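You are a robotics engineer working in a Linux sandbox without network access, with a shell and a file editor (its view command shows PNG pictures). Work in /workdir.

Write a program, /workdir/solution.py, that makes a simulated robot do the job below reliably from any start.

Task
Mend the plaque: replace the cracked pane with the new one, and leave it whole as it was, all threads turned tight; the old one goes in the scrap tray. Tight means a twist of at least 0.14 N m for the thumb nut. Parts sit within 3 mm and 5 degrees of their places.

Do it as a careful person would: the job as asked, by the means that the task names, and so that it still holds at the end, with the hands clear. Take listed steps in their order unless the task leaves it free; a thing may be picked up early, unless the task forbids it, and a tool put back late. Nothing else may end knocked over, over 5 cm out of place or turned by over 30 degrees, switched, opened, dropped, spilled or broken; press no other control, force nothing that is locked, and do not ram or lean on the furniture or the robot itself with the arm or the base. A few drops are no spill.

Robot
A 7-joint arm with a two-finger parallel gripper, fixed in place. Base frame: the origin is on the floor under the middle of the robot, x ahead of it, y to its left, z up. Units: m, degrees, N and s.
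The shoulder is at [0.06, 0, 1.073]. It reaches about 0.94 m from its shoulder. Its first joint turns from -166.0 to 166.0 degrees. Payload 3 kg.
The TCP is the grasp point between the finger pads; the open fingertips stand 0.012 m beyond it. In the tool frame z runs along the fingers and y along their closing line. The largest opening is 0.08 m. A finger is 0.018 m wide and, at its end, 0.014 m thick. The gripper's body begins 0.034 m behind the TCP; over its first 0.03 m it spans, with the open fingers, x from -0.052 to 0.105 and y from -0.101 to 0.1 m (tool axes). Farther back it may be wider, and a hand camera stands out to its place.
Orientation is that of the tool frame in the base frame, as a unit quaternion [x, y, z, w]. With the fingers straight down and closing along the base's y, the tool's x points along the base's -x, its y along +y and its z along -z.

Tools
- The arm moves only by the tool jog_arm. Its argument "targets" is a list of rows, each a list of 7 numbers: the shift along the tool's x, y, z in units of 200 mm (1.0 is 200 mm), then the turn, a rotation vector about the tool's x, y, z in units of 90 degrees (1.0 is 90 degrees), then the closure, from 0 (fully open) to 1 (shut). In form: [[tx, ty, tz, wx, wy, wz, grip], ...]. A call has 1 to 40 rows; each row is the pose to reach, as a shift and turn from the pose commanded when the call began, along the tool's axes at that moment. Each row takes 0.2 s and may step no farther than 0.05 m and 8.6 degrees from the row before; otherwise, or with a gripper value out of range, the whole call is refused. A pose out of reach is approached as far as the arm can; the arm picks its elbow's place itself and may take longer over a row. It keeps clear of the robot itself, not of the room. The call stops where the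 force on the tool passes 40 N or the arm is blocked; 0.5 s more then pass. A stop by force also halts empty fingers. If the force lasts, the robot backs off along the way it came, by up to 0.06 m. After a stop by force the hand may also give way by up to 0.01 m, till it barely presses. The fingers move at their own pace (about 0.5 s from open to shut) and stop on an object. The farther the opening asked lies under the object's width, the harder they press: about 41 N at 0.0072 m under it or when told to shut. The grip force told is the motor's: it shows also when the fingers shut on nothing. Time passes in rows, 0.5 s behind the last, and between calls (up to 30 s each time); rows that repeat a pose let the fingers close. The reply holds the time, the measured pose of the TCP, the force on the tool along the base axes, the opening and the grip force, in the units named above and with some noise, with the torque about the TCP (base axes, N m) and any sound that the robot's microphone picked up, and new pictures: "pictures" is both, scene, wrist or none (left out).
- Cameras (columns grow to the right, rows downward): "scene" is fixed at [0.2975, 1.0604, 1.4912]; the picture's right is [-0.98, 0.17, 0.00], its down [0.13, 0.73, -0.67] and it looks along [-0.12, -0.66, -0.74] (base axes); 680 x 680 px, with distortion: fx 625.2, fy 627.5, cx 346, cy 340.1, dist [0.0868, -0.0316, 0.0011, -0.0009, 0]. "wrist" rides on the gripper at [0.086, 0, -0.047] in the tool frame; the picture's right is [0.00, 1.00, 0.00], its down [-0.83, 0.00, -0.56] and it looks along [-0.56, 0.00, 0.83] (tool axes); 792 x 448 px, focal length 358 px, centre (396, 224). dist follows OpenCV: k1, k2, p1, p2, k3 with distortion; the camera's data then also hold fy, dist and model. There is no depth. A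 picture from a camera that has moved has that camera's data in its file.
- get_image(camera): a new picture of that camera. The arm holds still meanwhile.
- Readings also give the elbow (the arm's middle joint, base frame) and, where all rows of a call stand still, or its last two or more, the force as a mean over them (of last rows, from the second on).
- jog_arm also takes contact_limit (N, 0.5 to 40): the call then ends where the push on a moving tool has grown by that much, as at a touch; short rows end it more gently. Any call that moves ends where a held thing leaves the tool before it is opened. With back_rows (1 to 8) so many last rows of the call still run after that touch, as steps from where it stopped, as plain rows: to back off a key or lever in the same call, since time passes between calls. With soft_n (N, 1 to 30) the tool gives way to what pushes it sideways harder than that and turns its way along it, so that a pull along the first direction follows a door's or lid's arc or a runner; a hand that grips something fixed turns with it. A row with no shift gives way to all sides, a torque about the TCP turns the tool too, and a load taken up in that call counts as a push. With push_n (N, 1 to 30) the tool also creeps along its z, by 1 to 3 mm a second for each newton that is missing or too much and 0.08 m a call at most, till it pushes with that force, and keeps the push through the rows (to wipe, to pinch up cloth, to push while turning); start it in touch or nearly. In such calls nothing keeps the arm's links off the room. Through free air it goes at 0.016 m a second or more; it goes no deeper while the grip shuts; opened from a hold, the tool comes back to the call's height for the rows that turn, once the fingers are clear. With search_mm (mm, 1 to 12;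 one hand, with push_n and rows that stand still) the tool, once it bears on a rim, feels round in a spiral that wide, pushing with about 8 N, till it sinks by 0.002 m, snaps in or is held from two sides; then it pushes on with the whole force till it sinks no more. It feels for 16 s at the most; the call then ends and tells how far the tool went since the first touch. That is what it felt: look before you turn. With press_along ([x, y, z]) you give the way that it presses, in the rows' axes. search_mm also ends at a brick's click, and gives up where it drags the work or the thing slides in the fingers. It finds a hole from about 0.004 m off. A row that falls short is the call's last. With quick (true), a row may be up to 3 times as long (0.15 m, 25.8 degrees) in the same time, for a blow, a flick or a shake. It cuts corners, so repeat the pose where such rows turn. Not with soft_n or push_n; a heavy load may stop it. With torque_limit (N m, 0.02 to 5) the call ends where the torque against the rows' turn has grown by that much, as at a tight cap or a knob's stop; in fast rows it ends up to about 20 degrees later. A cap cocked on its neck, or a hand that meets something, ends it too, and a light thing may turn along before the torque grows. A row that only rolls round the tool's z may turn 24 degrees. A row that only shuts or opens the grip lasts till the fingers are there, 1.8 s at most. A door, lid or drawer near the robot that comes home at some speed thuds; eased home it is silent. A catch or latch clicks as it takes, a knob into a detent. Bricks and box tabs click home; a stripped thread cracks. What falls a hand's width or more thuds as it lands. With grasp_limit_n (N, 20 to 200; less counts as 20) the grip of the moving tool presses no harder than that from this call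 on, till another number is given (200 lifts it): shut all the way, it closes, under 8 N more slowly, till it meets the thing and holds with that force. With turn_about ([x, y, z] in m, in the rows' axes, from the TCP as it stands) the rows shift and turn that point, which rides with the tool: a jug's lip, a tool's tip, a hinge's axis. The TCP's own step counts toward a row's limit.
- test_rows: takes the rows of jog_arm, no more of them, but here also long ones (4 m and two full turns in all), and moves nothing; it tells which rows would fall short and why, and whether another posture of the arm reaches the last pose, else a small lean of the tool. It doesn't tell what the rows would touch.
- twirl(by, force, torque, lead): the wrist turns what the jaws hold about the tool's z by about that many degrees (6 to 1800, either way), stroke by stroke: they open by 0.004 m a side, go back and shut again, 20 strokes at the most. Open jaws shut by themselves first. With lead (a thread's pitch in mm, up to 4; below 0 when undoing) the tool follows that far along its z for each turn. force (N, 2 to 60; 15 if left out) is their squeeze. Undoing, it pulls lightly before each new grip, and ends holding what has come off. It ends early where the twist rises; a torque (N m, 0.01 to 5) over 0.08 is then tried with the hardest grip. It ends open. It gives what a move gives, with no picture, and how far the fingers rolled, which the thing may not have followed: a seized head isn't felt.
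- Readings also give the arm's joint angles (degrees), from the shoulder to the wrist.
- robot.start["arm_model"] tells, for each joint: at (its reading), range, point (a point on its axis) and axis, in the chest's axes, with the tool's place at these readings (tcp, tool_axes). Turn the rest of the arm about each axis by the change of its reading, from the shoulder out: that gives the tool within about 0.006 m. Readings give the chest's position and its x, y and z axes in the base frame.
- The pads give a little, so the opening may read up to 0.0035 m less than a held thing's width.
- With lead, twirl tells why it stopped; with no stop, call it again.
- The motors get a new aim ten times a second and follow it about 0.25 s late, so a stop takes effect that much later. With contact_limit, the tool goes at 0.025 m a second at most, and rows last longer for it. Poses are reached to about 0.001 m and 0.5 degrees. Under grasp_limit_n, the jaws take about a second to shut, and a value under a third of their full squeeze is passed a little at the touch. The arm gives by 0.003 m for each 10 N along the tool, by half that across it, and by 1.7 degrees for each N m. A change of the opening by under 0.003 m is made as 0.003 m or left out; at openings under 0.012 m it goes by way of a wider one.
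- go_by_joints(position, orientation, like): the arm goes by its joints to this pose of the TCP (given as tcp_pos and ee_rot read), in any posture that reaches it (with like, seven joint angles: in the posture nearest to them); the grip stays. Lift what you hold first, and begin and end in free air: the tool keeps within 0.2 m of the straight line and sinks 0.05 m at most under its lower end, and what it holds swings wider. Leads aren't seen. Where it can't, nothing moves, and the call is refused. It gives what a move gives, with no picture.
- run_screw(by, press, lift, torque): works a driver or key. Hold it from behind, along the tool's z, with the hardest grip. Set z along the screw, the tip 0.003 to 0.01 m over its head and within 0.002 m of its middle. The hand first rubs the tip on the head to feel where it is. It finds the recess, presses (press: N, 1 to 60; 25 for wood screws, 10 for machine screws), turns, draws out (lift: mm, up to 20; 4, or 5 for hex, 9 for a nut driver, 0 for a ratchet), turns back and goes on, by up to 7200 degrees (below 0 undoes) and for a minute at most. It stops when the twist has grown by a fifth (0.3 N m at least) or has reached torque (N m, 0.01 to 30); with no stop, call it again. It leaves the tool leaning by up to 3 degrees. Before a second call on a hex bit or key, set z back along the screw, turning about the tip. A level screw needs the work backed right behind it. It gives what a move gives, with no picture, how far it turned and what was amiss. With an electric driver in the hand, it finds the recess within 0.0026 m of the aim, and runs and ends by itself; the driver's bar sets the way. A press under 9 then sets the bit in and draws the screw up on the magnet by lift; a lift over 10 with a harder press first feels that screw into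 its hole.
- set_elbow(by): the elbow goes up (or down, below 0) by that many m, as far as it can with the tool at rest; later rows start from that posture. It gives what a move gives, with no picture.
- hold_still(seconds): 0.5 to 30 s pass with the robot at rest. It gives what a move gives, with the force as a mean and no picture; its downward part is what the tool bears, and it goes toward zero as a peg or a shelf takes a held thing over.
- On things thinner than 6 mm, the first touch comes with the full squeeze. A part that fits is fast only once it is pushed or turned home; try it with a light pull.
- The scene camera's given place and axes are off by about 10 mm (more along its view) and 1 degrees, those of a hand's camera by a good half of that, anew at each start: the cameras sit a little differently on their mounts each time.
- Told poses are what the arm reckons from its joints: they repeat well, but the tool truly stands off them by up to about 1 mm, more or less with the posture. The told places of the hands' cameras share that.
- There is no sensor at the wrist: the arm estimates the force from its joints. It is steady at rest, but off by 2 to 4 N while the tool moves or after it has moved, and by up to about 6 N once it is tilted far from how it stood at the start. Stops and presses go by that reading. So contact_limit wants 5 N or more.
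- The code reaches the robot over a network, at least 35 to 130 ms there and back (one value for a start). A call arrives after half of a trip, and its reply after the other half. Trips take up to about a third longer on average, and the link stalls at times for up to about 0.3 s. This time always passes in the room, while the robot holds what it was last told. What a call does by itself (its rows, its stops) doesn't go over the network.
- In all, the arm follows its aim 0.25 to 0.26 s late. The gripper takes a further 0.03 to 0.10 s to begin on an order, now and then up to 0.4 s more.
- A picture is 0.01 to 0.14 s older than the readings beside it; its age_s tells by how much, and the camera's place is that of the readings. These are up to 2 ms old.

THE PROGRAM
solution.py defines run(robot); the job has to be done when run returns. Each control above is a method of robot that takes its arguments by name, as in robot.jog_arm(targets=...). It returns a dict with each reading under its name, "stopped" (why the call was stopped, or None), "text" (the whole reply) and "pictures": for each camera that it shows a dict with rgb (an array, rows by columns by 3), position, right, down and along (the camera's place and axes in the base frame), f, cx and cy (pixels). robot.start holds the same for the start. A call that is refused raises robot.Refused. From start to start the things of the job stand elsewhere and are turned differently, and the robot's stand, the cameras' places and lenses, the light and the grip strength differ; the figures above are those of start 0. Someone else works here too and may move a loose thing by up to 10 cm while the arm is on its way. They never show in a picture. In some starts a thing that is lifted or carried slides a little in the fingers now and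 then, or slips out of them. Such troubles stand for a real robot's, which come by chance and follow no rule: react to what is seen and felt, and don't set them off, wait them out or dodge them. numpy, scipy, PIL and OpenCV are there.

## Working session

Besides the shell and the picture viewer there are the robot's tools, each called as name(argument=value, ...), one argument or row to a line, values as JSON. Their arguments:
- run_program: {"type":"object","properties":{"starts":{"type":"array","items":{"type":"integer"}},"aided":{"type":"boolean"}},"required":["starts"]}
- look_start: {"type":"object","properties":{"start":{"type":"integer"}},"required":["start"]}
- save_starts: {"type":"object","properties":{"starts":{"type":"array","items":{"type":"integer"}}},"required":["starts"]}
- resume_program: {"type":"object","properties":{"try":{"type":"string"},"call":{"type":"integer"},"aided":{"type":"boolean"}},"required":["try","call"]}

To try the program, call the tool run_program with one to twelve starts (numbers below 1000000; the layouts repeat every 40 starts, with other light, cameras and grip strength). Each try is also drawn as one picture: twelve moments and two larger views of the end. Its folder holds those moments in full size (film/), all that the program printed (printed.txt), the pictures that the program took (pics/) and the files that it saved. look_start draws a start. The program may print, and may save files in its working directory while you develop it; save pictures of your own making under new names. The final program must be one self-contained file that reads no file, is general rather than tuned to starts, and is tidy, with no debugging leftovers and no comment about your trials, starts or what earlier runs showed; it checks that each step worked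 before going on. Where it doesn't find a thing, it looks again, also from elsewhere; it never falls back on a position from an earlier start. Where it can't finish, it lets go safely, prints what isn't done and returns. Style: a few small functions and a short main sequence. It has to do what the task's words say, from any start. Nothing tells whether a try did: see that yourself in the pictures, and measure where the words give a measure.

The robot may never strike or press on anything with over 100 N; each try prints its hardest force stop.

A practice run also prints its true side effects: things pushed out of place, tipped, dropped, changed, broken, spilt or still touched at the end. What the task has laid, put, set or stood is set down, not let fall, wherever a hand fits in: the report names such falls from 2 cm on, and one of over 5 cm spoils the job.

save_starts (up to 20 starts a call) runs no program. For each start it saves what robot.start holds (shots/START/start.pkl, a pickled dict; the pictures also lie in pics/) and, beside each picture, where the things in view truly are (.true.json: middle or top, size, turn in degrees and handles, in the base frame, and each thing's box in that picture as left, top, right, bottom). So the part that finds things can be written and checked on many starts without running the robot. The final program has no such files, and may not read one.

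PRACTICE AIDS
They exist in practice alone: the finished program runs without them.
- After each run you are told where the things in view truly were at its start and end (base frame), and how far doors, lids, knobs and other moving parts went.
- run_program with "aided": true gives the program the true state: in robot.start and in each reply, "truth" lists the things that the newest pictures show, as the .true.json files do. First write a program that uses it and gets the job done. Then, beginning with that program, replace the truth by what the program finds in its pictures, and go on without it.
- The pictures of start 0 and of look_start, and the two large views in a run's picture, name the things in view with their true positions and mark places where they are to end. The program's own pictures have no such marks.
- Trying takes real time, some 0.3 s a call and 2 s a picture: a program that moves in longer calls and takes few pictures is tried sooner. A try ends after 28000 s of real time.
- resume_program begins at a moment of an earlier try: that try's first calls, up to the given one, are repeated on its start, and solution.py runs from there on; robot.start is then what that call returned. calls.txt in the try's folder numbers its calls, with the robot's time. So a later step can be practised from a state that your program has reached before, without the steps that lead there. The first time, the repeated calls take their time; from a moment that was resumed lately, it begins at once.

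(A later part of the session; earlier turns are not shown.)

```bash
cd /workdir && ls && wc -l src/* && cat src/a_head.py src/c_arm.py
```

```text
__pycache__
dev
lg.sh
log.txt
mk.sh
mont.py
pics
runs
shots
show.py
solution.py
src
src_v1
src_v2
src_v3
src_v4
src_v5
src_v6
start0
   71 src/a_head.py
  267 src/b_see.py
  148 src/c_arm.py
  567 src/d_job.py
   80 src/z_dev.py
 1133 total
"""Mend the plaque: undo its three thumb nuts, change the pane, do the nuts up again.

Poses are 4 x 4 matrices in the base frame. A thing's own frame lies on the bench under its middle;
for the plaque and the panes, y points to the arch's tip, away from the robot. Units: m and degrees.
"""
from collections import namedtuple
from contextlib import suppress
from functools import cached_property
from itertools import product
from types import SimpleNamespace

import cv2
import numpy as np
from numpy.lib.stride_tricks import sliding_window_view
from scipy.ndimage import gaussian_filter
from scipy.optimize import least_squares
from scipy.spatial.transform import Rotation

BENCH_HEIGHT = 0.72
# Heights over the bench.
PHOTO_Z, SEAT_Z, STUD_Z, BLOCK_Z, TRAY_FLOOR_Z, TRAY_RIM_Z = 0.012, 0.034, 0.0445, 0.030, 0.004, 0.026
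PANE_WIDTH, PANE_LENGTH, PANE_THICK = 0.130, 0.175, 0.004
NUT_WIDTH, NUT_TOP_WIDTH, NUT_HOLE, NUT_HEIGHT, PITCH = 0.022, 0.0195, 0.0065, 0.015, 0.001
NUT_SEAT_Z = SEAT_Z + PANE_THICK
BENCH_EDGE_Y = -0.16
STUDS = ((0.0, 0.0695), (0.048, -0.0705), (-0.048, -0.0705))


class Trouble(Exception):
    """A step did not work."""


# ---------------------------------------------------------------- geometry

def shift(x=0.0, y=0.0, z=0.0):
    pose = np.eye(4)
    pose[:3, 3] = x, y, z
    return pose


def turn(x=0.0, y=0.0, z=0.0):
    pose = np.eye(4)
    pose[:3, :3] = Rotation.from_rotvec([x, y, z], degrees=True).as_matrix()
    return pose


def rotvec(pose):
    return Rotation.from_matrix(pose[:3, :3]).as_rotvec(degrees=True)


def heading(pose):
    return np.degrees(np.arctan2(pose[1, 0], pose[0, 0]))


def level(pose):
    """The level frame on the bench under a pose."""
    return shift(*pose[:2, 3], BENCH_HEIGHT) @ turn(z=heading(pose))


def between(a, b):
    """Pose b in the frame of pose a."""
    return np.linalg.solve(a, b)


def distance(a, b):
    return np.linalg.norm(a[:3, 3] - b[:3, 3])


def apply(pose, points):
    return np.asarray(points) @ pose[:3, :3].T + pose[:3, 3]


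# ---------------------------------------------------------------- the arm

class Arm:
    """The robot, moved by absolute poses of its tool."""

    def __init__(self, robot):
        self.robot = robot
        self.mount = np.eye(4)
        self.gap = min(robot.start["finger_gap"], 0.08)
        self.shoulder = np.add(robot.start["chest position"], robot.start["arm_model"]["point"][0])
        self.take(robot.start)

    def take(self, reply):
        self.reply = reply
        self.pose = shift(*reply["tcp_pos"]) @ turn(*Rotation.from_quat(reply["ee_rot"]).as_rotvec(degrees=True))
        self.aim = self.pose
        return reply["stopped"] or ""

    def follow(self, waypoints, step=0.04, swing=8.0, **options):
        """Jog through (pose, gap) pairs. With a contact_limit, tells whether something was met."""
        rows, last = [], self.aim
        for pose, gap in waypoints:
            way = between(last, pose)
            count = 1 + int(max(np.linalg.norm(way[:3, 3]) / step, np.linalg.norm(rotvec(way)) / swing))
            rows += [(last @ shift(*way[:3, 3] * k / count) @ turn(*rotvec(way) * k / count), gap)
                     for k in range(1, count + 1)]
            last = pose
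        for first in range(0, len(rows), 40):
            part = rows[first:first + 40]
            ways = [(between(self.aim, pose), gap) for pose, gap in part]
            targets = [np.r_[way[:3, 3] / 0.2, rotvec(way) / 90, 1 - gap / 0.08].round(6).tolist() for way, gap in ways]
            stop = self.take(self.robot.jog_arm(targets=targets, **options))
            self.gap = part[-1][1]
            if "force" in stop and "contact_limit" in options:
                return True
            if stop or "out of reach" in self.reply["text"]:
                raise Trouble(stop or "a pose is out of reach")
            self.aim = part[-1][0]
        return False

    def move(self, *poses, **options):
        return self.follow([(pose, self.gap) for pose in poses], **options)

    def grip(self, gap):
        self.follow([(self.aim, gap)] * 2)
        return self.reply["finger_gap"]

    def rise(self, by):
        self.move(shift(z=by) @ self.aim, step=0.015)

    def holds(self, least=0.002, most=0.08):
        return self.reply["grasp_force"] > 5 and least < self.reply["finger_gap"] < most

    def touch(self, depth):
        """Sink till something is met twice at one height, and return that height of the tool over the bench."""
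        goal, last = shift(z=-depth) @ self.aim, np.inf
        for _ in range(8):
            if not self.move(goal, step=0.001, contact_limit=5):
                break
            height = self.pose[2, 3]
            self.aim = shift(z=height - goal[2, 3]) @ goal
            if abs(height - last) < 0.001:
                return height - BENCH_HEIGHT
            last = height
        raise Trouble("the hand met nothing")

    def let_go(self):
        """Set down what the fingers hold, and draw them clear."""
        self.take(self.robot.hold_still(seconds=0.5))
        if self.holds():
            with suppress(Trouble):
                self.touch(self.pose[2, 3] - BENCH_HEIGHT)
        with suppress(Trouble):
            self.grip(0.036)
            self.move(self.aim @ shift(z=-0.025), step=0.005)
        with suppress(Trouble):
            self.rise(max(0.0, BENCH_HEIGHT + 0.16 - self.pose[2, 3]))

    def travel(self, pose, like):
        """Go by the joints, to a posture like the one given."""
        stop = self.take(self.robot.go_by_joints(
            position=pose[:3, 3].tolist(), orientation=Rotation.from_matrix(pose[:3, :3]).as_quat().tolist(),
            like=[float(angle) for angle in like]))
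        if stop:
            raise Trouble(stop)
        self.aim = pose

    def come_round(self, point):
        """Go to a point; if the robot's own body bars the way, pass behind it and come from the right."""
        with suppress(self.robot.Refused):
            return self.travel(*self.upright(point, 0))
        for _ in range(8):
            x, y, _ = self.aim[:3, 3] - self.shoulder
            back = self.shoulder + apply(turn(z=np.degrees(np.arctan2(y, x)) + 10), [0.5, 0, 0.03])
            with suppress(Trouble):
                self.move(self.upright(back, self.reply["joint angles"][6])[0])
            with suppress(self.robot.Refused):
                self.travel(*self.upright(self.shoulder + [0.2, -0.35, 0.13], 0))
                break
        return self.travel(*self.upright(point, 0))

    def inner_joints(self, hand):
        """The first four joint angles, elbow up, for the tool's pose at roll 0; None where it is out of reach."""
        x, y, z = apply(hand, [0.088, 0, -0.207]) - self.shoulder
        upper, fore, span = 0.3266, 0.3928, np.linalg.norm([x, y, z])
        if not 0.25 < span < 0.713:
            return None
        bow = np.degrees(np.arccos((upper ** 2 + span ** 2 - fore ** 2) / (2 * upper * span)))
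        elbow = np.degrees(np.arccos((upper ** 2 + fore ** 2 - span ** 2) / (2 * upper * fore)))
        return [np.degrees(np.arctan2(y, x)), 75.4 - np.degrees(np.arcsin(z / span)) - bow, 0, 206.8 - elbow]

    def upright(self, point, roll):
        """The pose with the fingers down at a point, leaning only where the reach asks it, and its joint angles."""
        x, y, _ = point - self.shoulder
        for lean in np.arange(0, 30, 0.25):
            hand = shift(*point) @ turn(z=np.degrees(np.arctan2(y, x))) @ turn(y=180 - lean)
            joints = self.inner_joints(hand)
            if joints:
                return hand @ turn(z=roll), joints + [0, 180 - lean - joints[1] - joints[3], roll]
        raise Trouble("a place is out of reach")

    def posture(self, pose):
        """Joint angles that come near to any pose, with the wrist well off its stops."""
        choices = []
        for roll in range(-180, 91, 5):
            hand = pose @ turn(z=-roll)
            joints = self.inner_joints(hand)
            if joints:
                wrist = between(turn(z=joints[0]) @ turn(y=joints[1] + joints[3]), hand)
                twist, skew, bend = Rotation.from_matrix(wrist[:3, :3]).as_euler("ZXY", degrees=True)
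                if abs(twist) < 145 and abs(skew) < 25 and bend > -15:
                    choices.append((abs(skew) + abs(twist) / 10, joints + [twist, bend, roll]))
        if not choices:
            raise Trouble("a pose is out of reach")
        return min(choices)[1]

    def view(self, rows=345):
        """A picture of the hand's camera; the rows left out show the fingers."""
        return View(self.robot.get_image(camera="wrist")["pictures"]["wrist"], self.mount, rows)

    def look(self, frame, height, rolls=(90, -90)):
        """Views from a height over a frame's origin, with the wrist at each of the rolls."""
        views = []
        for roll in sorted(rolls, reverse=bool(self.reply["joint angles"][6] > np.mean(rolls))):
            self.travel(*self.upright(apply(frame, [0, 0, height]), roll))
            views.append(self.view())
        return views
```

```bash
cd /workdir && cat src/d_job.py
```

```text
# ---------------------------------------------------------------- finding the things

def red(view):
    return (view.rgb[..., 0] > 1.8 * view.rgb[..., 1] + 5).astype(np.uint8)


def without_red(view):
    view.rgb[cv2.dilate(cv2.erode(red(view), np.ones((5, 5))), np.ones((15, 15))) > 0] = np.nan
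    return view


def only_red(view):
    view.rgb[:] = 200 * cv2.morphologyEx(red(view), cv2.MORPH_CLOSE, np.ones((9, 9)))[..., None]
    return view


def glimpse_plaque(arm, place):
    """The plaque's rough pose, from a look toward a place from high up."""
    way = place[:2, 3] - arm.shoulder[:2]
    way *= np.clip(np.linalg.norm(way) - 0.075, 0.45, 0.72) / np.linalg.norm(way)
    arm.come_round(np.r_[arm.shoulder[:2] + way, BENCH_HEIGHT + 0.3])
    view = without_red(arm.view())
    guess, _ = match([view], PLAQUE, place, 0.3, range(0, 360, 4), 0.002)
    if sight_plaque(view, guess)[1] < 0.57:
        raise Trouble("the plaque is not in view")
    return match([view], PLAQUE, guess, 0.01, range(-3, 4), 0.001)[0]


def survey_plaque(arm, bench, guess):
    """Look at the plaque from close by, and learn from its photo how the hand's camera sits."""
    stations = ((0, 90), (-0.06, 0), (0.06, 0), (0, -90), (0, -180))
    views = [arm.look(guess @ shift(x), 0.12, [roll])[0] for x, roll in stations]
    plaque, mount, share = fit_photo(views, guess)
    plaque, score = match(views, FITTED_PANE, plaque, 0.008, (0, 180), 0.001)
    if share < 0.6 or score < 0.35:
        raise Trouble("what was seen is not the plaque")
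    bench.plaque, arm.mount, _ = fit_photo(views, plaque, mount)
    bench.nuts = [bench.plaque @ shift(*stud, NUT_SEAT_Z) for stud in STUDS]


def find_plaque(arm, bench):
    """Look where the scene's camera suggests, then all round."""
    foot = shift(*arm.shoulder[:2], BENCH_HEIGHT)
    scene = without_red(View(arm.robot.get_image(camera="scene")["pictures"]["scene"]))
    places = [match([scene], PLAQUE, foot, 0.85, range(0, 360, 5), 0.0025)[0]]
    places += [foot @ turn(z=angle) @ shift(0.58) for angle in (75, 50, 25, 0, -25, -50, 100)]
    for place in places:
        with suppress(Trouble, arm.robot.Refused):
            return survey_plaque(arm, bench, glimpse_plaque(arm, place))
    raise Trouble("the plaque was not found")


def view_plaque(arm, bench):
    """Look at the plaque, which has some play in its cradle, and note where it now lies."""
    views = arm.look(bench.plaque, 0.17)
    plaque, _, share = fit_photo(views, bench.plaque, arm.mount)
    if share > 0.5:
        bench.plaque = plaque
    return views


def search(arm, name, near, find, height=0.17, rolls=(90, -90), sure=0.42):
    """Look for a thing from over a place and from round it; find(views, place) gives a pose and a score."""
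    for x, y in ((0, 0), (0.1, 0), (-0.1, 0), (0, 0.08), (0.2, 0.04), (-0.2, 0.04)):
        place = near @ shift(x, y)
        with suppress(Trouble, arm.robot.Refused):
            for _ in range(3):
                pose, score = find(arm.look(place, height, rolls), place)
                way = between(place, pose)[:2, 3]
                if score > sure and np.linalg.norm(way) < 0.025:
                    return pose
                if score < 0.7 * sure or np.linalg.norm(way) < 0.01:
                    break
                place = place @ shift(*way)
    raise Trouble(f"the {name} was not found")


def find_tray(arm, bench):
    bench.tray = search(arm, "scrap tray", bench.plaque @ shift(0.24),
                        lambda views, place: locate(views, TRAY, place, 0.13, 30))


def find_block(arm, bench):
    bench.block = search(arm, "new pane's block", bench.plaque @ shift(-0.2),
                         lambda views, place: locate(views, BLOCK, place, 0.13, 30))


def known_outlines(bench, nuts, panes=()):
    """Points along the outlines of the things whose places are known."""
    things = [(bench.plaque, PLAQUE + BARE_STUDS), (bench.tray, TRAY + TRAY_FLOOR), (bench.block, BLOCK)]
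    things += [(nut, [rings(NUT_WIDTH, NUT_HEIGHT)]) for nut in nuts] + [(pane, [arch(PANE_THICK)]) for pane in panes]
    return np.vstack([lifted(frame, flat, z) for frame, shape in things for flat, _, z in shape])


def room(pose, boxes, points):
    """How far the points keep from boxes (middle and half size) that ride with the tool."""
    local = apply(np.linalg.inv(pose), points)
    return min((abs(local - middle) - half).max(1).min() for middle, half in boxes)


# ---------------------------------------------------------------- the nuts

NUT_OPEN, NUT_LOOSE, NUT_SHUT = 0.036, 0.028, 0.016
NUT_GRIP_Z, NUT_HOVER_Z, NUT_CARRY_Z = 0.0145, 0.027, 0.077
NUT_SPOTS = ((0.115, 0.028), (0.115, -0.068), (0.115, -0.02))
TIGHT = 0.18
# The open fingers and the gripper's body, as boxes in the tool's frame: middle and half size.
HAND = (((0, 0, -0.011), (0.009, 0.034, 0.023)), ((0.0265, 0, -0.064), (0.0785, 0.101, 0.03)))


def other_nuts(bench, number):
    return bench.nuts[:number] + bench.nuts[number + 1:]


def note_nut(bench, number, pose, floor=0.0):
    bench.nuts[number] = bench.plaque @ shift(*between(bench.plaque, pose)[:2, 3], floor)


def find_nut(arm, bench, number):
    nut = search(arm, "thumb nut", bench.nuts[number],
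                 lambda views, place: locate_nut(views, place, other_nuts(bench, number)), 0.13, (90, 0, -90, -180))
    note_nut(bench, number, nut)
    return nut


def clearest_grasp(arm, bench, number, nut):
    """The grasp of a loose nut, and its joint angles, that keeps the hand clear of the things around.

    A lying nut is best taken squarely, with its hole pointing away from the hand's camera.
    """
    points = known_outlines(bench, other_nuts(bench, number), [bench.plaque @ shift(z=SEAT_Z)])
    lying = abs(nut[2, 2]) < 0.5
    lowest = nut[:3, 3] + [0, 0, NUT_GRIP_Z - (NUT_WIDTH if lying else NUT_HEIGHT) / 2]
    choices = []
    for lift, roll in product((0, 0.0055), range(-200, 101, 5)):
        pose, like = arm.upright(lowest + [0, 0, lift], roll)
        clear, axis = room(pose, HAND, points), between(pose, nut)[:3, 2]
        if lying:
            merits = axis[0] > 0.97, -lift, abs(axis).max()
        else:
            merits = -lift, min(clear, 0.008), -abs(roll + 90)
        choices.append(((min(clear, 0.001), merits), pose, like))
    return max(choices, key=lambda choice: choice[0])[1:]


def close_on_nut(arm, pose, gap):
    """Lower the open fingers to a pose and shut them. Tells whether they hold a nut."""
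    if arm.move(pose, step=0.003, contact_limit=8):
        raise Trouble("the fingers met something on the way to a nut")
    arm.grip(gap)
    return arm.holds(NUT_HEIGHT - 0.003)


def pick_nut(arm, bench, number, nut):
    """Grip a loose nut. Returns where its hole points, in the tool's axes."""
    pose, like = clearest_grasp(arm, bench, number, nut)
    arm.travel(shift(z=0.09) @ pose, like)
    arm.grip(NUT_OPEN)
    arm.move(shift(z=0.025) @ pose, step=0.02)
    if nut_scores([arm.view(None)], nut, nut[:3, 3] + NUDGES).max() < 0.25 or not close_on_nut(arm, pose, 0):
        raise Trouble("a nut is no longer where it was seen")
    return -between(pose, nut)[:3, 2]


def carry_nut(arm, bench, number, *poses):
    way = [shift(z=max(0.0, BENCH_HEIGHT + NUT_CARRY_Z - arm.aim[2, 3])) @ arm.aim]
    if arm.reply["joint angles"][6] > 0:
        way.append(arm.upright(way[0][:3, 3], 0)[0])
    try:
        arm.move(*way, *poses, step=0.02, grasp_limit_n=200)
    finally:
        note_nut(bench, number, arm.pose)
    if not arm.holds(NUT_HEIGHT - 0.003):
        raise Trouble("a nut has left the fingers")


def park_nut(arm, bench, number):
    down = bench.plaque @ shift(*NUT_SPOTS[number]) @ turn(x=180)
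    carry_nut(arm, bench, number, shift(z=NUT_CARRY_Z) @ down, shift(z=NUT_HOVER_Z) @ down)
    arm.touch(0.02)
    arm.grip(NUT_OPEN)
    arm.rise(0.1)


def tip_nut(arm, bench, number, spot):
    """Set the held nut down at the bench's edge, on the side that faced away from the hand's camera."""
    down = turn(z=90) @ turn(x=180)
    inland, low = spot @ shift(0.075, 0.045), spot @ shift(z=NUT_HOVER_Z)
    carry_nut(arm, bench, number, inland @ shift(z=NUT_CARRY_Z) @ down, inland @ shift(z=NUT_HOVER_Z) @ down,
              low @ down, low @ turn(x=85) @ down)
    arm.touch(0.022)
    arm.grip(NUT_OPEN)
    arm.rise(0.04)
    arm.move(spot @ shift(z=0.12) @ down)


def spot_at_bench_edge(arm, bench):
    """A spot so near the bench's front edge that the hand can lie level there."""
    guess = bench.plaque @ shift(-0.2, BENCH_EDGE_Y)
    edge, score = match(arm.look(guess, 0.15), BENCH_EDGE, guess, 0.04, np.arange(-2, 2.1, 0.5), 0.001)
    if score < 0.35:
        raise Trouble("the bench's edge was not found")
    return guess @ shift(y=between(guess, edge)[1, 3] + 0.022)


def stand_nut_up(arm, bench, number):
    """Find a loose nut and, a quarter turn at a time, bring it to stand on its hole. Returns its pose."""
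    for _ in range(6):
        nut = find_nut(arm, bench, number)
        if nut[2, 2] > 0.5:
            return nut
        spot = spot_at_bench_edge(arm, bench)
        hole = pick_nut(arm, bench, number, nut)
        if min(hole[0], hole[2]) < -0.9:
            tip_nut(arm, bench, number, spot)
        else:
            park_nut(arm, bench, number)
    raise Trouble("a nut does not stand upright")


def spin_nut(arm, strokes, way):
    """Turn the nut between the fingers by half turns: way 1 does it up, way -1 undoes it."""
    waypoints, pose, press = [], arm.aim, 0.001 * (way > 0)
    for _ in range(strokes):
        waypoints += [(pose, NUT_SHUT)]
        waypoints += [(shift(z=-press - way * PITCH * angle / 360) @ pose @ turn(z=way * angle), NUT_SHUT)
                      for angle in (0, 90, 180, 180)]
        waypoints += [(waypoints[-1][0], NUT_LOOSE)]
        pose = shift(z=-way * PITCH / 2) @ pose
        waypoints += [(pose @ turn(z=way * angle), NUT_LOOSE) for angle in (180, 90, 0)]
    arm.follow(waypoints, swing=23.9)


def tighten_nut(arm):
    spin_nut(arm, 10, 1)
    if "torque asked" not in arm.take(arm.robot.twirl(by=900, force=60, lead=1e3 * PITCH, torque=TIGHT)):
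        raise Trouble("a nut does not come tight")
    arm.grip(NUT_OPEN)
    arm.rise(0.12)


def unscrew_nut(arm, stud):
    pose, like = arm.upright(apply(stud, [0, 0, NUT_SEAT_Z + NUT_GRIP_Z]), 45)
    arm.travel(shift(z=0.05) @ pose, like)
    arm.grip(NUT_OPEN)
    if not close_on_nut(arm, pose, NUT_SHUT):
        raise Trouble("the fingers missed a nut")
    spin_nut(arm, 11, -1)
    if "come off" not in arm.take(arm.robot.twirl(by=-720, force=20, lead=-1e3 * PITCH, torque=1.0)):
        raise Trouble("a nut did not come off")
    arm.gap = NUT_SHUT


def remove_nut(arm, bench, number):
    """Bring a nut from its stud, or from where it fell, to a spot beside the plaque."""
    nut, stud = find_nut(arm, bench, number), bench.plaque @ shift(*STUDS[number])
    if distance(bench.nuts[number], stud) < 0.007:
        unscrew_nut(arm, stud)
    else:
        pick_nut(arm, bench, number, nut)
    park_nut(arm, bench, number)


def nut_over_seat(arm, bench, number):
    """How far the nut on a stud stands over its seat; None where the stud is bare."""
    views = view_plaque(arm, bench)
    stud = bench.plaque @ shift(*STUDS[number])
    score, rise = max((match(views, nut_shape(NUT_SEAT_Z + rise), stud, 0.003, [0], 0.0004)[1], rise)
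                      for rise in np.arange(-0.002, 0.009, 0.0005))
    return rise if score > 0.35 else None


def fit_nut(arm, bench, number):
    if nut_over_seat(arm, bench, number) is not None:
        remove_nut(arm, bench, number)
    pick_nut(arm, bench, number, stand_nut_up(arm, bench, number))
    pose, _ = arm.upright(apply(bench.plaque, [*STUDS[number], NUT_SEAT_Z + NUT_GRIP_Z]), -135)
    carry_nut(arm, bench, number, shift(z=NUT_CARRY_Z - NUT_SEAT_Z - NUT_GRIP_Z) @ pose)
    if abs(arm.touch(0.025) - STUD_Z - NUT_GRIP_Z) > 0.0025:
        park_nut(arm, bench, number)
        raise Trouble("a nut met its stud at the wrong height")
    tighten_nut(arm)
    rise = nut_over_seat(arm, bench, number)
    if rise is None or rise > 0.0035:
        raise Trouble("a nut is not down on the pane")
    note_nut(bench, number, pose, NUT_SEAT_Z)


# ---------------------------------------------------------------- the panes

FAR_STUD_Y = STUDS[0][1]
EDGE_TO_HOLE = PANE_LENGTH / 2 + FAR_STUD_Y
# How a pane is held: the turn from its straight edge to the edge held, the hand's swivel about the closing line,
# the offset along the edge, and the pane's size across.
Hold = namedtuple("Hold", "side swivel offset size")
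STRAIGHT_EDGE = Hold(0, 15, 0.0, PANE_LENGTH)
HOLDS = [Hold(side, swivel, offset - 0.008 * np.sign(side), PANE_WIDTH if side else PANE_LENGTH)
         for side, swivel, offset in product((0, 90, -90), (15, 0, -15, -30), np.linspace(-0.03, 0.03, 5))]
WIDE_HAND = [((0, y, -0.011), (0.009, 0.007, 0.023)) for y in (-0.047, 0.047)] + [((0, 0, -0.064), (0.03, 0.101, 0.03))]


def edge_pose(pivot, length, angle, slope=None, gap=None, depth=0.012, hold=STRAIGHT_EDGE):
    """The tool's pose with a pane's straight edge on the lower finger pad, depth from the fingertip.

    The edge lies length from the pivot (y, z) and is raised about it by angle. The fingers point down
    by slope (along the pane if left out) and are open by gap (pinching the edge if left out).
    """
    slope = angle if slope is None else slope
    if gap is None:
        skew = np.radians(slope - angle)
        gap = (0.0035 + 0.0143 * np.sin(skew)) / np.cos(skew)
    edge = turn(z=hold.side) @ shift(hold.offset, *pivot) @ turn(x=-angle) @ shift(y=-length)
    return (edge @ turn(x=angle - slope) @ shift(0, depth - 0.012, gap / 2)
            @ turn(x=-90) @ turn(z=180 * (hold.side > 0)) @ turn(y=hold.swivel))


def reach_edge(arm, pane, pose, gap):
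    """Bring the open fingers round a pane's straight edge."""
    x, y, _ = (pane @ pose)[:3, 3] - arm.shoulder
    arm.travel(pane @ shift(0, -0.02, 0.09) @ pose, [np.degrees(np.arctan2(y, x)) + 10, 25, 0, 140, -105, 35, 40])
    arm.grip(gap)
    arm.move(pane @ shift(0, -0.02) @ pose, step=0.02)
    arm.move(pane @ pose, step=0.005)


def carry_pane(arm, *poses, **options):
    arm.move(*poses, **options)
    if not arm.holds(most=PANE_THICK + 0.002):
        raise Trouble("the pane is not in the fingers")


def slide_pane(arm, pane, goal, spot, wobble=False):
    """Press two fingertips on a spot of the pane and slide it to the goal, then feel round in a spiral."""
    pose, like = arm.upright(spot + [0, 0, 0.006], 0)
    arm.travel(shift(z=0.07) @ pose, like)
    arm.grip(0.024)
    arm.move(shift(z=0.018) @ pose, step=0.02)
    arm.touch(0.035)
    arm.rise(-0.003)
    spiral = [shift(0.00008 * k * np.cos(0.6 * k), 0.00008 * k * np.sin(0.6 * k), -0.00005 * k)
              for k in range(32 if wobble else 1)]
    arm.move(*[goal @ step @ between(pane, arm.aim) for step in spiral], step=0.003, swing=2, contact_limit=30)
    arm.rise(0.06)


def settle_pane(arm, goal, heights, prop_y, play):
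    """Slide a pane that lies near the goal till it rests there, at the first of the heights.

    It is pressed at prop_y, over the middle of what bears it. Returns its pose, or None if it isn't there.
    """
    for _ in range(5):
        views = arm.look(goal, 0.17)
        finds = [(*locate(views, pane_shape(z), goal, 0.07, 20), z) for z in heights]
        pane, score, z = max(finds, key=lambda find: find[1])
        if score < 0.33:
            return None
        if z == heights[0] and score > 0.48 and distance(goal, pane) < play:
            return pane
        spot = apply((goal + pane) / 2, [0, prop_y, z + PANE_THICK])
        slide_pane(arm, pane, goal, spot, wobble=len(heights) > 1)
    raise Trouble("a pane does not come to rest in its place")


def settle_on_plaque(arm, bench):
    view_plaque(arm, bench)
    return settle_pane(arm, bench.plaque, (SEAT_Z, SEAT_Z + 0.005, STUD_Z), np.mean(STUDS, 0)[1], 0.003) is not None


def lies_in_tray(arm, bench):
    find_tray(arm, bench)
    bench.scrap, score = locate(arm.look(bench.tray, 0.17), pane_shape(TRAY_FLOOR_Z), bench.tray, 0.03, 24)
    return score > 0.48


def settle_on_block(arm, bench):
    """Slide the new pane forward on its block, till the hand has room under its edge. Returns its pose."""
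    find_block(arm, bench)
    return settle_pane(arm, bench.block @ shift(y=-0.023), [BLOCK_Z], 0.009, 0.008)


def lift_off_studs(arm, plaque):
    pivot, gap = (FAR_STUD_Y + 0.0065, SEAT_Z), 0.036
    length = PANE_LENGTH / 2 + pivot[0]
    reach_edge(arm, plaque, edge_pose(pivot, length, 0, 52, gap - 0.006, 0.011), gap)
    arm.move(*[plaque @ edge_pose(pivot, length, angle, 52, gap, 0.011) for angle in range(14)],
             *[plaque @ edge_pose(pivot, length, 13.5, slope, gap, 0.011) for slope in np.linspace(52, 19, 9)])
    arm.grip(0)
    carry_pane(arm, *[plaque @ edge_pose((FAR_STUD_Y, 0.0365 + 0.002 * k), EDGE_TO_HOLE, 19 - 0.7 * k)
                      for k in range(1, 9)])
    arm.rise(0.01)
    carry_pane(arm, *[plaque @ edge_pose((0.087, 0.057), PANE_LENGTH, angle) for angle in np.linspace(14, 68, 10)])


def follow_tray(arm, bench):
    """Bring the held pane over the tray, and see whether the tray still stands there."""
    for _ in range(3):
        carry_pane(arm, bench.tray @ edge_pose((0.04, 0.057), PANE_LENGTH, 68))
        view = only_red(arm.view())
        view.rgb[:, int(view.middle[0]) - 80:int(view.middle[0]) + 80] = np.nan  # the held pane, seen edge on
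        seen, score = locate([view], TRAY, bench.tray, 0.13, 30)
        if score < max(0.35, 1.25 * locate([view], TRAY, bench.tray, 0.005, 2)[1]):
            return
        bench.tray = seen


def lay_in_tray(arm, tray, hold=STRAIGHT_EDGE):
    """Stand the held pane by the tray's wall, then let its edge down on the lower finger."""
    def pose(from_wall, height, *angles):
        pivot = (hold.size / 2 + 0.016 - from_wall, TRAY_FLOOR_Z + 0.0005 + height)
        return tray @ edge_pose(pivot, hold.size, *angles, hold=hold)

    carry_pane(arm, pose(0.0065, 0.05, 60), pose(0.0065, 0.012, 60))
    arm.move(pose(0.0065, 0, 60), step=0.003, contact_limit=8)
    arm.grip(0.05)
    steps = [(angle, slope, 0.05) for angle, slope in np.linspace((60 - 1.4 / hold.size, 60), (30, 66), 10)]
    steps += [(angle, 66, 0.06) for angle in np.linspace(30, 1.4 / hold.size, 10)]
    arm.follow([(pose(0, 0, *step, 0.017), step[2]) for step in steps])
    arm.move(pose(0.01, 0, *steps[-1], 0.017), step=0.002)
    arm.rise(0.12)


def lay_on_block(arm, block, hold):
    def pose(height, *angles):
        return block @ edge_pose((0.03, BLOCK_Z + height), hold.size / 2 + 0.03, *angles, hold=hold)

    carry_pane(arm, pose(0.07, 50), pose(0.015, 45))
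    arm.move(*[pose(0, *step) for step in np.linspace((42, 45), (14, 55), 8)], step=0.004, contact_limit=20)
    arm.grip(0.06)
    arm.move(arm.aim @ shift(z=-0.025), step=0.005)
    arm.rise(0.1)


def hook_way(pane, hold, slope):
    """The poses in which the lower finger comes before a fallen pane's edge, goes under it, and stands the pane up."""
    side = pane @ turn(z=hold.side)
    edge = apply(side, [hold.offset, -hold.size / 2, 0])
    foot = max(lifted(pane, arch(0)[0], 0)[:, 2].min(), BENCH_HEIGHT)
    angle = np.degrees(np.arcsin((edge[2] - foot) / hold.size))
    frame = (shift(*edge) @ turn(z=heading(side)) @ turn(x=-angle)
             @ shift(-hold.offset, hold.size) @ turn(x=angle) @ turn(z=-hold.side))
    steps = ((-0.015, angle, slope, 0.08), (0, angle, slope, 0.08), (0, 45, 45, None))
    return [frame @ edge_pose((back, 0), hold.size, *step, 0.015, hold) for back, *step in steps]


def plan_hook(arm, bench, pane):
    """A hold within reach that leaves the hand room, its way and the joint angles for it; None where there is none."""
    x, y = np.mgrid[-0.35:0.4:0.003, BENCH_EDGE_Y:0.25:0.003].reshape(2, -1)
    ground = np.c_[x, y, np.where((abs(x) < 0.078) & (abs(y) < 0.1), PHOTO_Z, 0.003)]
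    points, choices = np.vstack([apply(bench.plaque, ground), known_outlines(bench, bench.nuts)]), []
    for hold, slope in product(HOLDS, range(20, 41, 4)):
        way = hook_way(pane, hold, slope)
        clear = min(room(pose, WIDE_HAND, points) for pose in way[:2])
        merit = min(clear, 0.005) - abs(hold.offset) / 8 - abs(slope - 32) / 2500 - abs(hold.swivel - 5) / 10000
        if clear > 0:
            choices.append((merit, hold, way, slope, clear))
    for _, hold, way, *more in sorted(choices, key=lambda choice: -choice[0]):
        with suppress(Trouble):
            q = arm.posture(way[0]); log('## hold', tuple(hold), more, np.round(q))
            return hold, way, arm.posture(way[0])
    return None


def find_fallen_pane(arm, bench, other_pane):
    known = known_outlines(bench, bench.nuts, [other_pane])
    return search(arm, "fallen pane", bench.plaque, lambda views, place: locate_fallen_pane(views, place, known),
                  0.2, (90, 0, -90, -180), 0.31)


def lift_fallen_pane(arm, bench, pane, goal):
    """Put the lower finger under a raised edge, shut, and bring the pane over the goal. Returns the hold."""
    plan = plan_hook(arm, bench, pane)
    if plan is None:
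        x, y, _ = between(bench.plaque, pane)[:3, 3]
        nearer = bench.plaque @ shift(x, max(y - 0.04, BENCH_EDGE_Y + 0.06))
        slide_pane(arm, level(pane), nearer, apply(pane, [0, 0, PANE_THICK]))
        raise Trouble("the fallen pane had to be drawn forward")
    hold, (outside, under, upright), like = plan
    arm.travel(shift(z=0.09) @ outside, like)
    arm.grip(0.08)
    arm.move(shift(z=0.025) @ outside, step=0.02)
    if arm.move(outside, step=0.003, contact_limit=8):
        raise Trouble("the hand met something on the way to the pane")
    arm.follow([(under, gap) for gap in np.linspace(0.08, 0, 7)], step=0.005)
    arm.grip(0)
    carry_pane(arm, upright, shift(z=0.1) @ upright, step=0.015)
    over = goal @ edge_pose((hold.size / 2, 0.1), hold.size, 60, hold=hold)
    arm.travel(over, arm.posture(over))
    return hold


def lift_off_block(arm, pane):
    pivot = (0.068, BLOCK_Z)
    length = PANE_LENGTH / 2 + pivot[0]
    reach_edge(arm, pane, edge_pose(pivot, length, 0, 34, 0.020, 0.011), 0.026)
    arm.move(pane @ edge_pose(pivot, length, 0, 28), step=0.005)
    arm.grip(0)
    carry_pane(arm, *[pane @ edge_pose(pivot, length, *step) for step in np.linspace((3, 26), (16, 16), 4)], step=0.005)
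    arm.rise(0.035)


def lay_on_studs(arm, plaque):
    """Hook the held pane's far hole over its stud, then lower the edge."""
    carry_pane(arm, plaque @ edge_pose((FAR_STUD_Y, 0.06), EDGE_TO_HOLE, 18), step=0.025)
    arm.move(plaque @ edge_pose((FAR_STUD_Y, STUD_Z), EDGE_TO_HOLE, 17), step=0.003)
    steps = ((15, 22), (13, 28), (10, 32), (7, 35), (4, 37), (1, 39))
    arm.move(*[plaque @ edge_pose((FAR_STUD_Y, STUD_Z), EDGE_TO_HOLE, *step) for step in steps],
             step=0.004, swing=3, contact_limit=20)
    arm.grip(0.03)
    arm.move(arm.aim @ shift(z=-0.025), step=0.005)
    arm.rise(0.1)


def scrap_old_pane(arm, bench):
    if settle_on_plaque(arm, bench):
        lift_off_studs(arm, bench.plaque)
        follow_tray(arm, bench)
        lay_in_tray(arm, bench.tray)
    elif not lies_in_tray(arm, bench):
        pane = find_fallen_pane(arm, bench, bench.block @ shift(z=BLOCK_Z))
        if (abs(between(bench.tray, pane)[:2, 3]) < (0.07, 0.09)).all():
            slide_pane(arm, level(pane), bench.tray, apply((pane + bench.tray) / 2, [0, 0, 0.008]))
        else:
            lay_in_tray(arm, bench.tray, lift_fallen_pane(arm, bench, pane, bench.tray))
    if not lies_in_tray(arm, bench):
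        raise Trouble("the cracked pane is not in the tray")


def fit_new_pane(arm, bench):
    if settle_on_plaque(arm, bench):
        return
    pane = settle_on_block(arm, bench)
    if pane is None:
        pane = find_fallen_pane(arm, bench, bench.scrap @ shift(z=TRAY_FLOOR_Z))
        lay_on_block(arm, bench.block, lift_fallen_pane(arm, bench, pane, bench.block))
        pane = settle_on_block(arm, bench)
    if pane is None:
        raise Trouble("the new pane is not on its block")
    lift_off_block(arm, pane)
    lay_on_studs(arm, bench.plaque)
    if not settle_on_plaque(arm, bench):
        raise Trouble("the new pane is not on the plaque")


# ---------------------------------------------------------------- the job

def attempt(arm, bench, step, *details):
    """Do a step; after trouble, let go and begin it anew. Tells whether it got done."""
    for _ in range(7):
        try:
            step(arm, bench, *details)
            return True
        except (Trouble, arm.robot.Refused) as trouble:
            print(f"{step.__name__}: {trouble}")
            arm.let_go()
    return False


def run(robot):
    arm, bench = Arm(robot), SimpleNamespace(plaque=None, tray=None, block=None, nuts=None, scrap=None)
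    steps = [("find the plaque", find_plaque), ("find the scrap tray", find_tray), ("find the new pane", find_block)]
    steps += [(f"take off nut {number + 1}", remove_nut, number) for number in (0, 1, 2)]
    steps += [("scrap the cracked pane", scrap_old_pane), ("fit the new pane", fit_new_pane)]
    steps += [(f"do up nut {number + 1}", fit_nut, number) for number in (2, 1, 0)]
    while steps and attempt(arm, bench, *steps[0][1:]):
        steps.pop(0)
    print("Not done: " + ", ".join(step[0] for step in steps) if steps else "The plaque is mended.")
```

```bash
cd /workdir && cat src/b_see.py
```

```text
# ---------------------------------------------------------------- seeing

def outline(corners, z, spacing=0.001):
    """A level polygon as (points, unit normals, height), with x + iy for x, y."""
    points, normals = [], []
    for a, b in zip(corners, np.roll(corners, -1)):
        count = max(1, round(abs(b - a) / spacing))
        points += list(a + (b - a) * (np.arange(count) + 0.5) / count)
        normals += [-1j * (b - a) / abs(b - a)] * count
    return np.array(points), np.array(normals), z


def box(width, length, z, y=0.0):
    return outline(np.array([1, -1, -1, 1]) * width / 2 + 1j * (np.array([1, 1, -1, -1]) * length / 2 + y), z)


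def arch(z):
    bow = 0.5j * (PANE_LENGTH - PANE_WIDTH) + PANE_WIDTH / 2 * np.exp(1j * np.linspace(0, np.pi, 41))
    return outline(np.r_[bow, np.array([-0.5, 0.5]) * PANE_WIDTH - 0.5j * PANE_LENGTH], z)


def rings(width, z, middles=((0, 0),)):
    spokes = np.exp(2j * np.pi * np.arange(48) / 48)
    return np.concatenate([complex(*m) + spokes * width / 2 for m in middles]), np.tile(spokes, len(middles)), z


def pane_shape(z):
    return [line for face in (z, z + PANE_THICK) for line in (arch(face), rings(0.008, face, STUDS))]


def nut_shape(z):
    return [rings(NUT_TOP_WIDTH, z + NUT_HEIGHT)]


def lifted(frame, flat, z):
    """The points x + iy at height z of a frame, in space."""
    return apply(frame, np.stack([flat.real, flat.imag, np.full(flat.shape, z)], -1))


BORDER = box(0.093, 0.105, PHOTO_Z, y=-0.0028)
PHOTO = [box(0.096, 0.108, PHOTO_Z, y=-0.0028), box(0.090, 0.102, PHOTO_Z, y=-0.0028)]
PLAQUE = PHOTO + [arch(PHOTO_Z), box(0.154, 0.199, PHOTO_Z)]
BARE_STUDS = [box(0.134, 0.179, PHOTO_Z), rings(0.014, SEAT_Z, STUDS), rings(NUT_HOLE, STUD_Z, STUDS)]
TRAY = [box(0.168, 0.213, TRAY_RIM_Z)]
TRAY_FLOOR = [box(0.157, 0.202, TRAY_FLOOR_Z)]
BLOCK = [box(0.060, 0.090, BLOCK_Z)]
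FITTED_PANE = [arch(NUT_SEAT_Z), rings(NUT_TOP_WIDTH, NUT_SEAT_Z + NUT_HEIGHT, STUDS)]
BENCH_EDGE = [outline(np.array([-0.05, 0.05], complex), 0)]
NUT_FLOORS = (0, TRAY_FLOOR_Z, TRAY_FLOOR_Z + PANE_THICK, PHOTO_Z, BLOCK_Z, NUT_SEAT_Z, STUD_Z)
NUDGES = np.mgrid[-4:5, -4:5, 0:1].reshape(3, -1).T * 0.0009


class View:
    """A picture and the pose of its camera; mount corrects the told pose."""

    def __init__(self, picture, mount=np.eye(4), rows=None):
        self.rgb = picture["rgb"][:rows].astype(np.float32)
        self.focus = np.array([picture["f"], picture.get("fy", picture["f"])])
        self.middle = np.array([picture["cx"], picture["cy"]])
        self.bend = picture.get("dist", [0, 0])[:2]
        self.told = np.eye(4)
        self.told[:3] = np.array([picture[key] for key in ("right", "down", "along", "position")]).T
        self.pose = self.told @ mount

    def rays(self, points):
        local = apply(np.linalg.inv(self.pose), points)
        return local / np.maximum(local[..., 2:], 1e-3)

    def pixels(self, points):
        flat = self.rays(points)[..., :2]
        r2 = np.minimum((flat ** 2).sum(-1, keepdims=True), 1.0)
        pixels = self.middle + self.focus * flat * (1 + self.bend[0] * r2 + self.bend[1] * r2 ** 2)
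        return pixels.clip(-9, 9999).astype(np.float32)

    def colours(self, points):
        """The colours at a grid of points, NaN outside the picture."""
        return cv2.remap(self.rgb, self.pixels(points), None, cv2.INTER_LINEAR, borderValue=(np.nan,) * 3)

    @cached_property
    def edges(self):
        return pairs(edges(self.rgb))

    def edge_along(self, points, tangents):
        """The edges at a grid of points: 1 for a clear edge along the tangent, -1 for one across it."""
        pixels = self.pixels(points)
        slant = np.angle((self.pixels(points + 0.001 * tangents) - pixels) @ [1, 1j])
        return -(cv2.remap(self.edges, pixels, None, cv2.INTER_LINEAR) @ [1, 1j]) * np.exp(-2j * slant)

    def plan(self, frame, z, cells, cell):
        """The level plane at height z of a frame, seen from straight above."""
        x, y = np.meshgrid(*[np.arange(-cells, cells + 1) * cell] * 2)
        return self.colours(apply(frame, np.dstack([x, y, np.full_like(x, z)])))


def edges(plan, faint=0.012):
    """Edge directions as complex numbers of doubled angle, of length 1 for a clear edge."""
    dy, dx = np.gradient(cv2.GaussianBlur(np.log(plan + 20), (5, 5), 1.0), axis=(0, 1))
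    field = np.nan_to_num(((dx + 1j * dy) ** 2).mean(-1))
    return field / (abs(field) + faint ** 2)


def pairs(field):
    return np.dstack([field.real, field.imag]).astype(np.float32)


def match(views, shape, guess, reach, yaws, cell, avoid=()):
    """The pose within reach of the guess where the shape's outlines best meet edges, and its score (0 to 1)."""
    size = int(max(abs(points).max() for points, _, _ in shape) / cell) + 2
    span = int(reach / cell)
    fields = {z: pairs(np.mean([edges(view.plan(guess, z, size + span, cell)) for view in views], 0))
              for z in {z for _, _, z in shape}}
    best = (-1.0, guess)
    for yaw in yaws:
        spin = np.exp(1j * np.radians(yaw))
        stamps = {z: np.zeros((2 * size + 1,) * 2, complex) for z in fields}
        for points, normals, z in shape:
            at = np.round(points * spin / cell) + size * (1 + 1j)
            np.add.at(stamps[z], (at.imag.astype(int), at.real.astype(int)), (normals * spin) ** 2)
        scores = sum(cv2.matchTemplate(fields[z], pairs(stamps[z]), cv2.TM_CCORR) for z in fields)
        for pose in avoid:
            col, row = between(guess, pose)[:2, 3] / cell + span
            cv2.circle(scores, (int(col), int(row)), int(0.015 / cell), 0, -1)
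        _, score, _, (col, row) = cv2.minMaxLoc(scores)
        if score > best[0]:
            best = (score, guess @ shift((col - span) * cell, (row - span) * cell) @ turn(z=yaw))
    return best[1], best[0] / sum(len(points) for points, _, _ in shape)


def locate(views, shape, guess, reach, swing=0, avoid=()):
    """Match a shape coarsely within reach and swing of the guess, then finely."""
    rough, _ = match(views, shape, guess, reach, np.arange(-swing, swing + 1, 2), 0.001, avoid)
    return match(views, shape, rough, 0.002, np.arange(-1.5, 1.6, 0.25) if swing else [0], 0.0004)


def match_tilted_pane(views, guess, reach, tilts, yaws, cell):
    """For each tilt and yaw, where within reach (x, y, z) of the guess a pane best meets edges; the best first."""
    points, normals = (values[::int(cell / 0.00032)] for values in arch(0)[:2])
    turns = [turn(x, y) @ turn(z=yaw) for x, y, yaw in product(tilts, tilts, yaws)]
    span = (np.array(reach) / cell).astype(int)
    _, wide, high = (np.max([abs(lifted(pose, points, 0)) for pose in turns], (0, 1)) / cell).astype(int) + 2 + span
    field = np.array([np.mean([edges(view.plan(guess, z * cell, wide, cell)) for view in views], 0)
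                      for z in range(-high, high + 1)])
    layers = np.array([100 * (field * np.exp(-2j * np.pi * k / 18)).real for k in range(18)], np.int16)
    windows, finds = sliding_window_view(layers, 2 * span[::-1] + 1, (1, 2, 3)), []
    for pose in turns:
        x, y, z = (np.round(lifted(pose, points, 0) / cell).astype(int) + [wide, wide, high] - span).T
        slants = np.round(np.angle(lifted(pose, normals, 0) @ [1, 1j, 0]) * 18 / np.pi).astype(int) % 18
        scores = windows[slants, z, y, x].sum(0, np.int16).T
        best = np.unravel_index(scores.argmax(), scores.shape)
        finds.append((guess @ shift(*(best - span) * cell) @ pose, scores[best] / len(points) / 100))
    return sorted(finds, key=lambda find: -find[1])


def unexplained(view, known):
    """The view without its soft shading, and without the outlines that run through the known points."""
    view.rgb = 100 * ((view.rgb + 20) / cv2.GaussianBlur(view.rgb + 20, (0, 0), 4)) ** 1.6 - 20
    for pixel in view.pixels(known).round().astype(int).tolist():
        cv2.circle(view.rgb, pixel, 3, (np.nan,) * 3, -1)
    return view


def locate_fallen_pane(views, guess, known):
    """The pose of the underside of a pane that may lean on something, and its score."""
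    def refine(pose):
        return match_tilted_pane(views, pose, [0.006] * 3, np.arange(-6, 7, 1.5), range(-3, 4), 0.001)[0]

    views, finds = [unexplained(view, known) for view in views], []
    rough = match_tilted_pane(views, guess @ shift(z=0.025), (0.1, 0.1, 0.021), range(-30, 31, 6), range(-48, 49, 3),
                              0.0025)
    while rough and len(finds) < 5:
        finds.append(refine(rough[0][0]))
        rough = [find for find in rough if distance(find[0], rough[0][0]) > 0.02]
    top, score = refine(max(finds, key=lambda find: find[1])[0])
    return top @ shift(z=-PANE_THICK), score


def nut_scores(views, rest, middles):
    """How well a nut, turned like the pose rest, fits the views at each of the middles (up to 1).

    Its rims, its hole and the gleams along its side should meet edges, and its blank face none.
    """
    spokes, axis = np.array([(rest @ turn(z=angle))[:3, 0] for angle in range(0, 360, 12)]), rest[:3, 2]
    around, along, top = np.cross(axis, spokes), np.tile(axis, (len(spokes), 1)), axis * NUT_HEIGHT / 2
    meets, marks = [], 0
    for view in views:
        eye = view.pose[:3, 3] - middles.mean(0)
        near, face = spokes @ eye > 0.03, axis @ eye
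        lines = [(spokes * NUT_TOP_WIDTH / 2 + top, around, near | (face > 0.03)),
                 (spokes * NUT_WIDTH / 2 - top, around, near | (face < -0.03)),
                 (spokes * NUT_HOLE / 2 - top, around, face < -0.03),
                 *[(spokes * NUT_WIDTH / 2 + top * part, along, spokes[:, 2] > 0.5) for part in (-0.5, 0.2)]]
        for points, tangents, shown in lines:
            shown = shown & (points[:, 2] > -0.006)
            if shown.any():
                meets.append(view.edge_along(middles[:, None] + points[shown], tangents[shown]).real)
        if face > 0.03:
            marks += abs(view.edge_along(middles[:, None] + spokes * NUT_HOLE / 2 + top, around)).sum(1)
    meets = np.hstack(meets)
    return (meets.sum(1) - 0.3 * marks) / meets.shape[1]


def locate_nut(views, guess, avoid):
    """The pose of a loose nut's middle, its z pointing away from the hole, and its score."""
    standing = [shift(z=NUT_HEIGHT / 2) @ turn(x=tilt) for tilt in (0, 180)]
    lying = [shift(z=NUT_WIDTH / 2) @ turn(z=yaw) @ turn(y=90) for yaw in range(0, 360, 10)]
    best = (guess, 0.0)
    for (rests, bulge), floor in product(((standing, 0), (lying, 0.004)), NUT_FLOORS):
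        spots = list(avoid)
        while len(spots) < len(avoid) + 2 and (rests is standing or best[1] < 0.72):
            spots.append(match(views, nut_shape(floor + bulge), guess, 0.13, [0], 0.001, spots)[0])
            for rest in rests:
                pose = spots[-1] @ shift(z=floor) @ rest
                scores = nut_scores(views, pose, pose[:3, 3] + NUDGES)
                if scores.max() > best[1]:
                    best = (shift(*NUDGES[scores.argmax()]) @ pose, scores.max())
    return best


def sight_plaque(view, guess):
    """Where the plaque seems to lie for a camera that may sit nearer or farther than told, and its score."""
    finds = [match([view], PLAQUE, guess @ shift(z=rise), 0.04, range(-4, 5, 2), 0.001)
             for rise in np.arange(-0.033, 0.034, 0.003)]
    return max(finds, key=lambda find: find[1])


def border_sightings(view, plaque, reach):
    """Rays to the middle of the photo's white border, each with the point and normal that it stands for."""
    points, normals, z = BORDER
    across = np.arange(-reach - 0.0015, reach + 0.0015, 0.0001)
    green = view.colours(lifted(plaque, points[:, None] + normals[:, None] * across, z))[..., 1]
    rise = np.tanh(60 * gaussian_filter(np.log(green + 20), (2, 4), order=(0, 1)))
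    stripe = rise[:, :-30] - rise[:, 30:]
    seen = np.isfinite(stripe).all(1)
    middles = lifted(plaque, points + normals * across[15 + stripe.argmax(1)], z)
    return view.rays(middles)[seen], points[seen], normals[seen]


def fit_photo(views, guess, mount=None):
    """The plaque's pose, the camera's mount (fitted too, unless given) and the share of the border that fits."""
    def unpack(x):
        plaque = guess @ shift(*x[:2] / 1e3) @ turn(z=x[2])
        return plaque, shift(*x[3:6] / 1e3) @ turn(*x[6:]) if mount is None else mount

    def misses_mm(x):
        plaque, fix = unpack(x)
        misses = []
        for view, (rays, points, normals) in zip(views, sightings):
            camera = between(plaque, view.told @ fix)
            ways = rays @ camera[:3, :3].T
            hits = camera[:3, 3] + ways * (PHOTO_Z - camera[2, 3]) / ways[:, 2:]
            misses.append(((hits[:, 0] + 1j * hits[:, 1] - points) / normals).real * 1e3)
        return np.concatenate(misses)

    frames = [sight_plaque(view, guess)[0] if mount is None else guess for view in views]
    x = np.zeros(9 if mount is None else 3)
    for reach in (0.007, 0.003, 0.0015):
        sightings = [border_sightings(view, frame, reach) for view, frame in zip(views, frames)]
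        if sum(len(rays) for rays, _, _ in sightings) < 150 * len(views):
            raise Trouble("the plaque is not in view")
        x = least_squares(misses_mm, x, loss="soft_l1" if reach > 0.005 else "cauchy", f_scale=200 * reach).x
        plaque, fix = unpack(x)
        frames = [plaque] * len(views)
        for view in views:
            view.pose = view.told @ fix
    return plaque, fix, np.mean(abs(misses_mm(x)) < 0.5)
```

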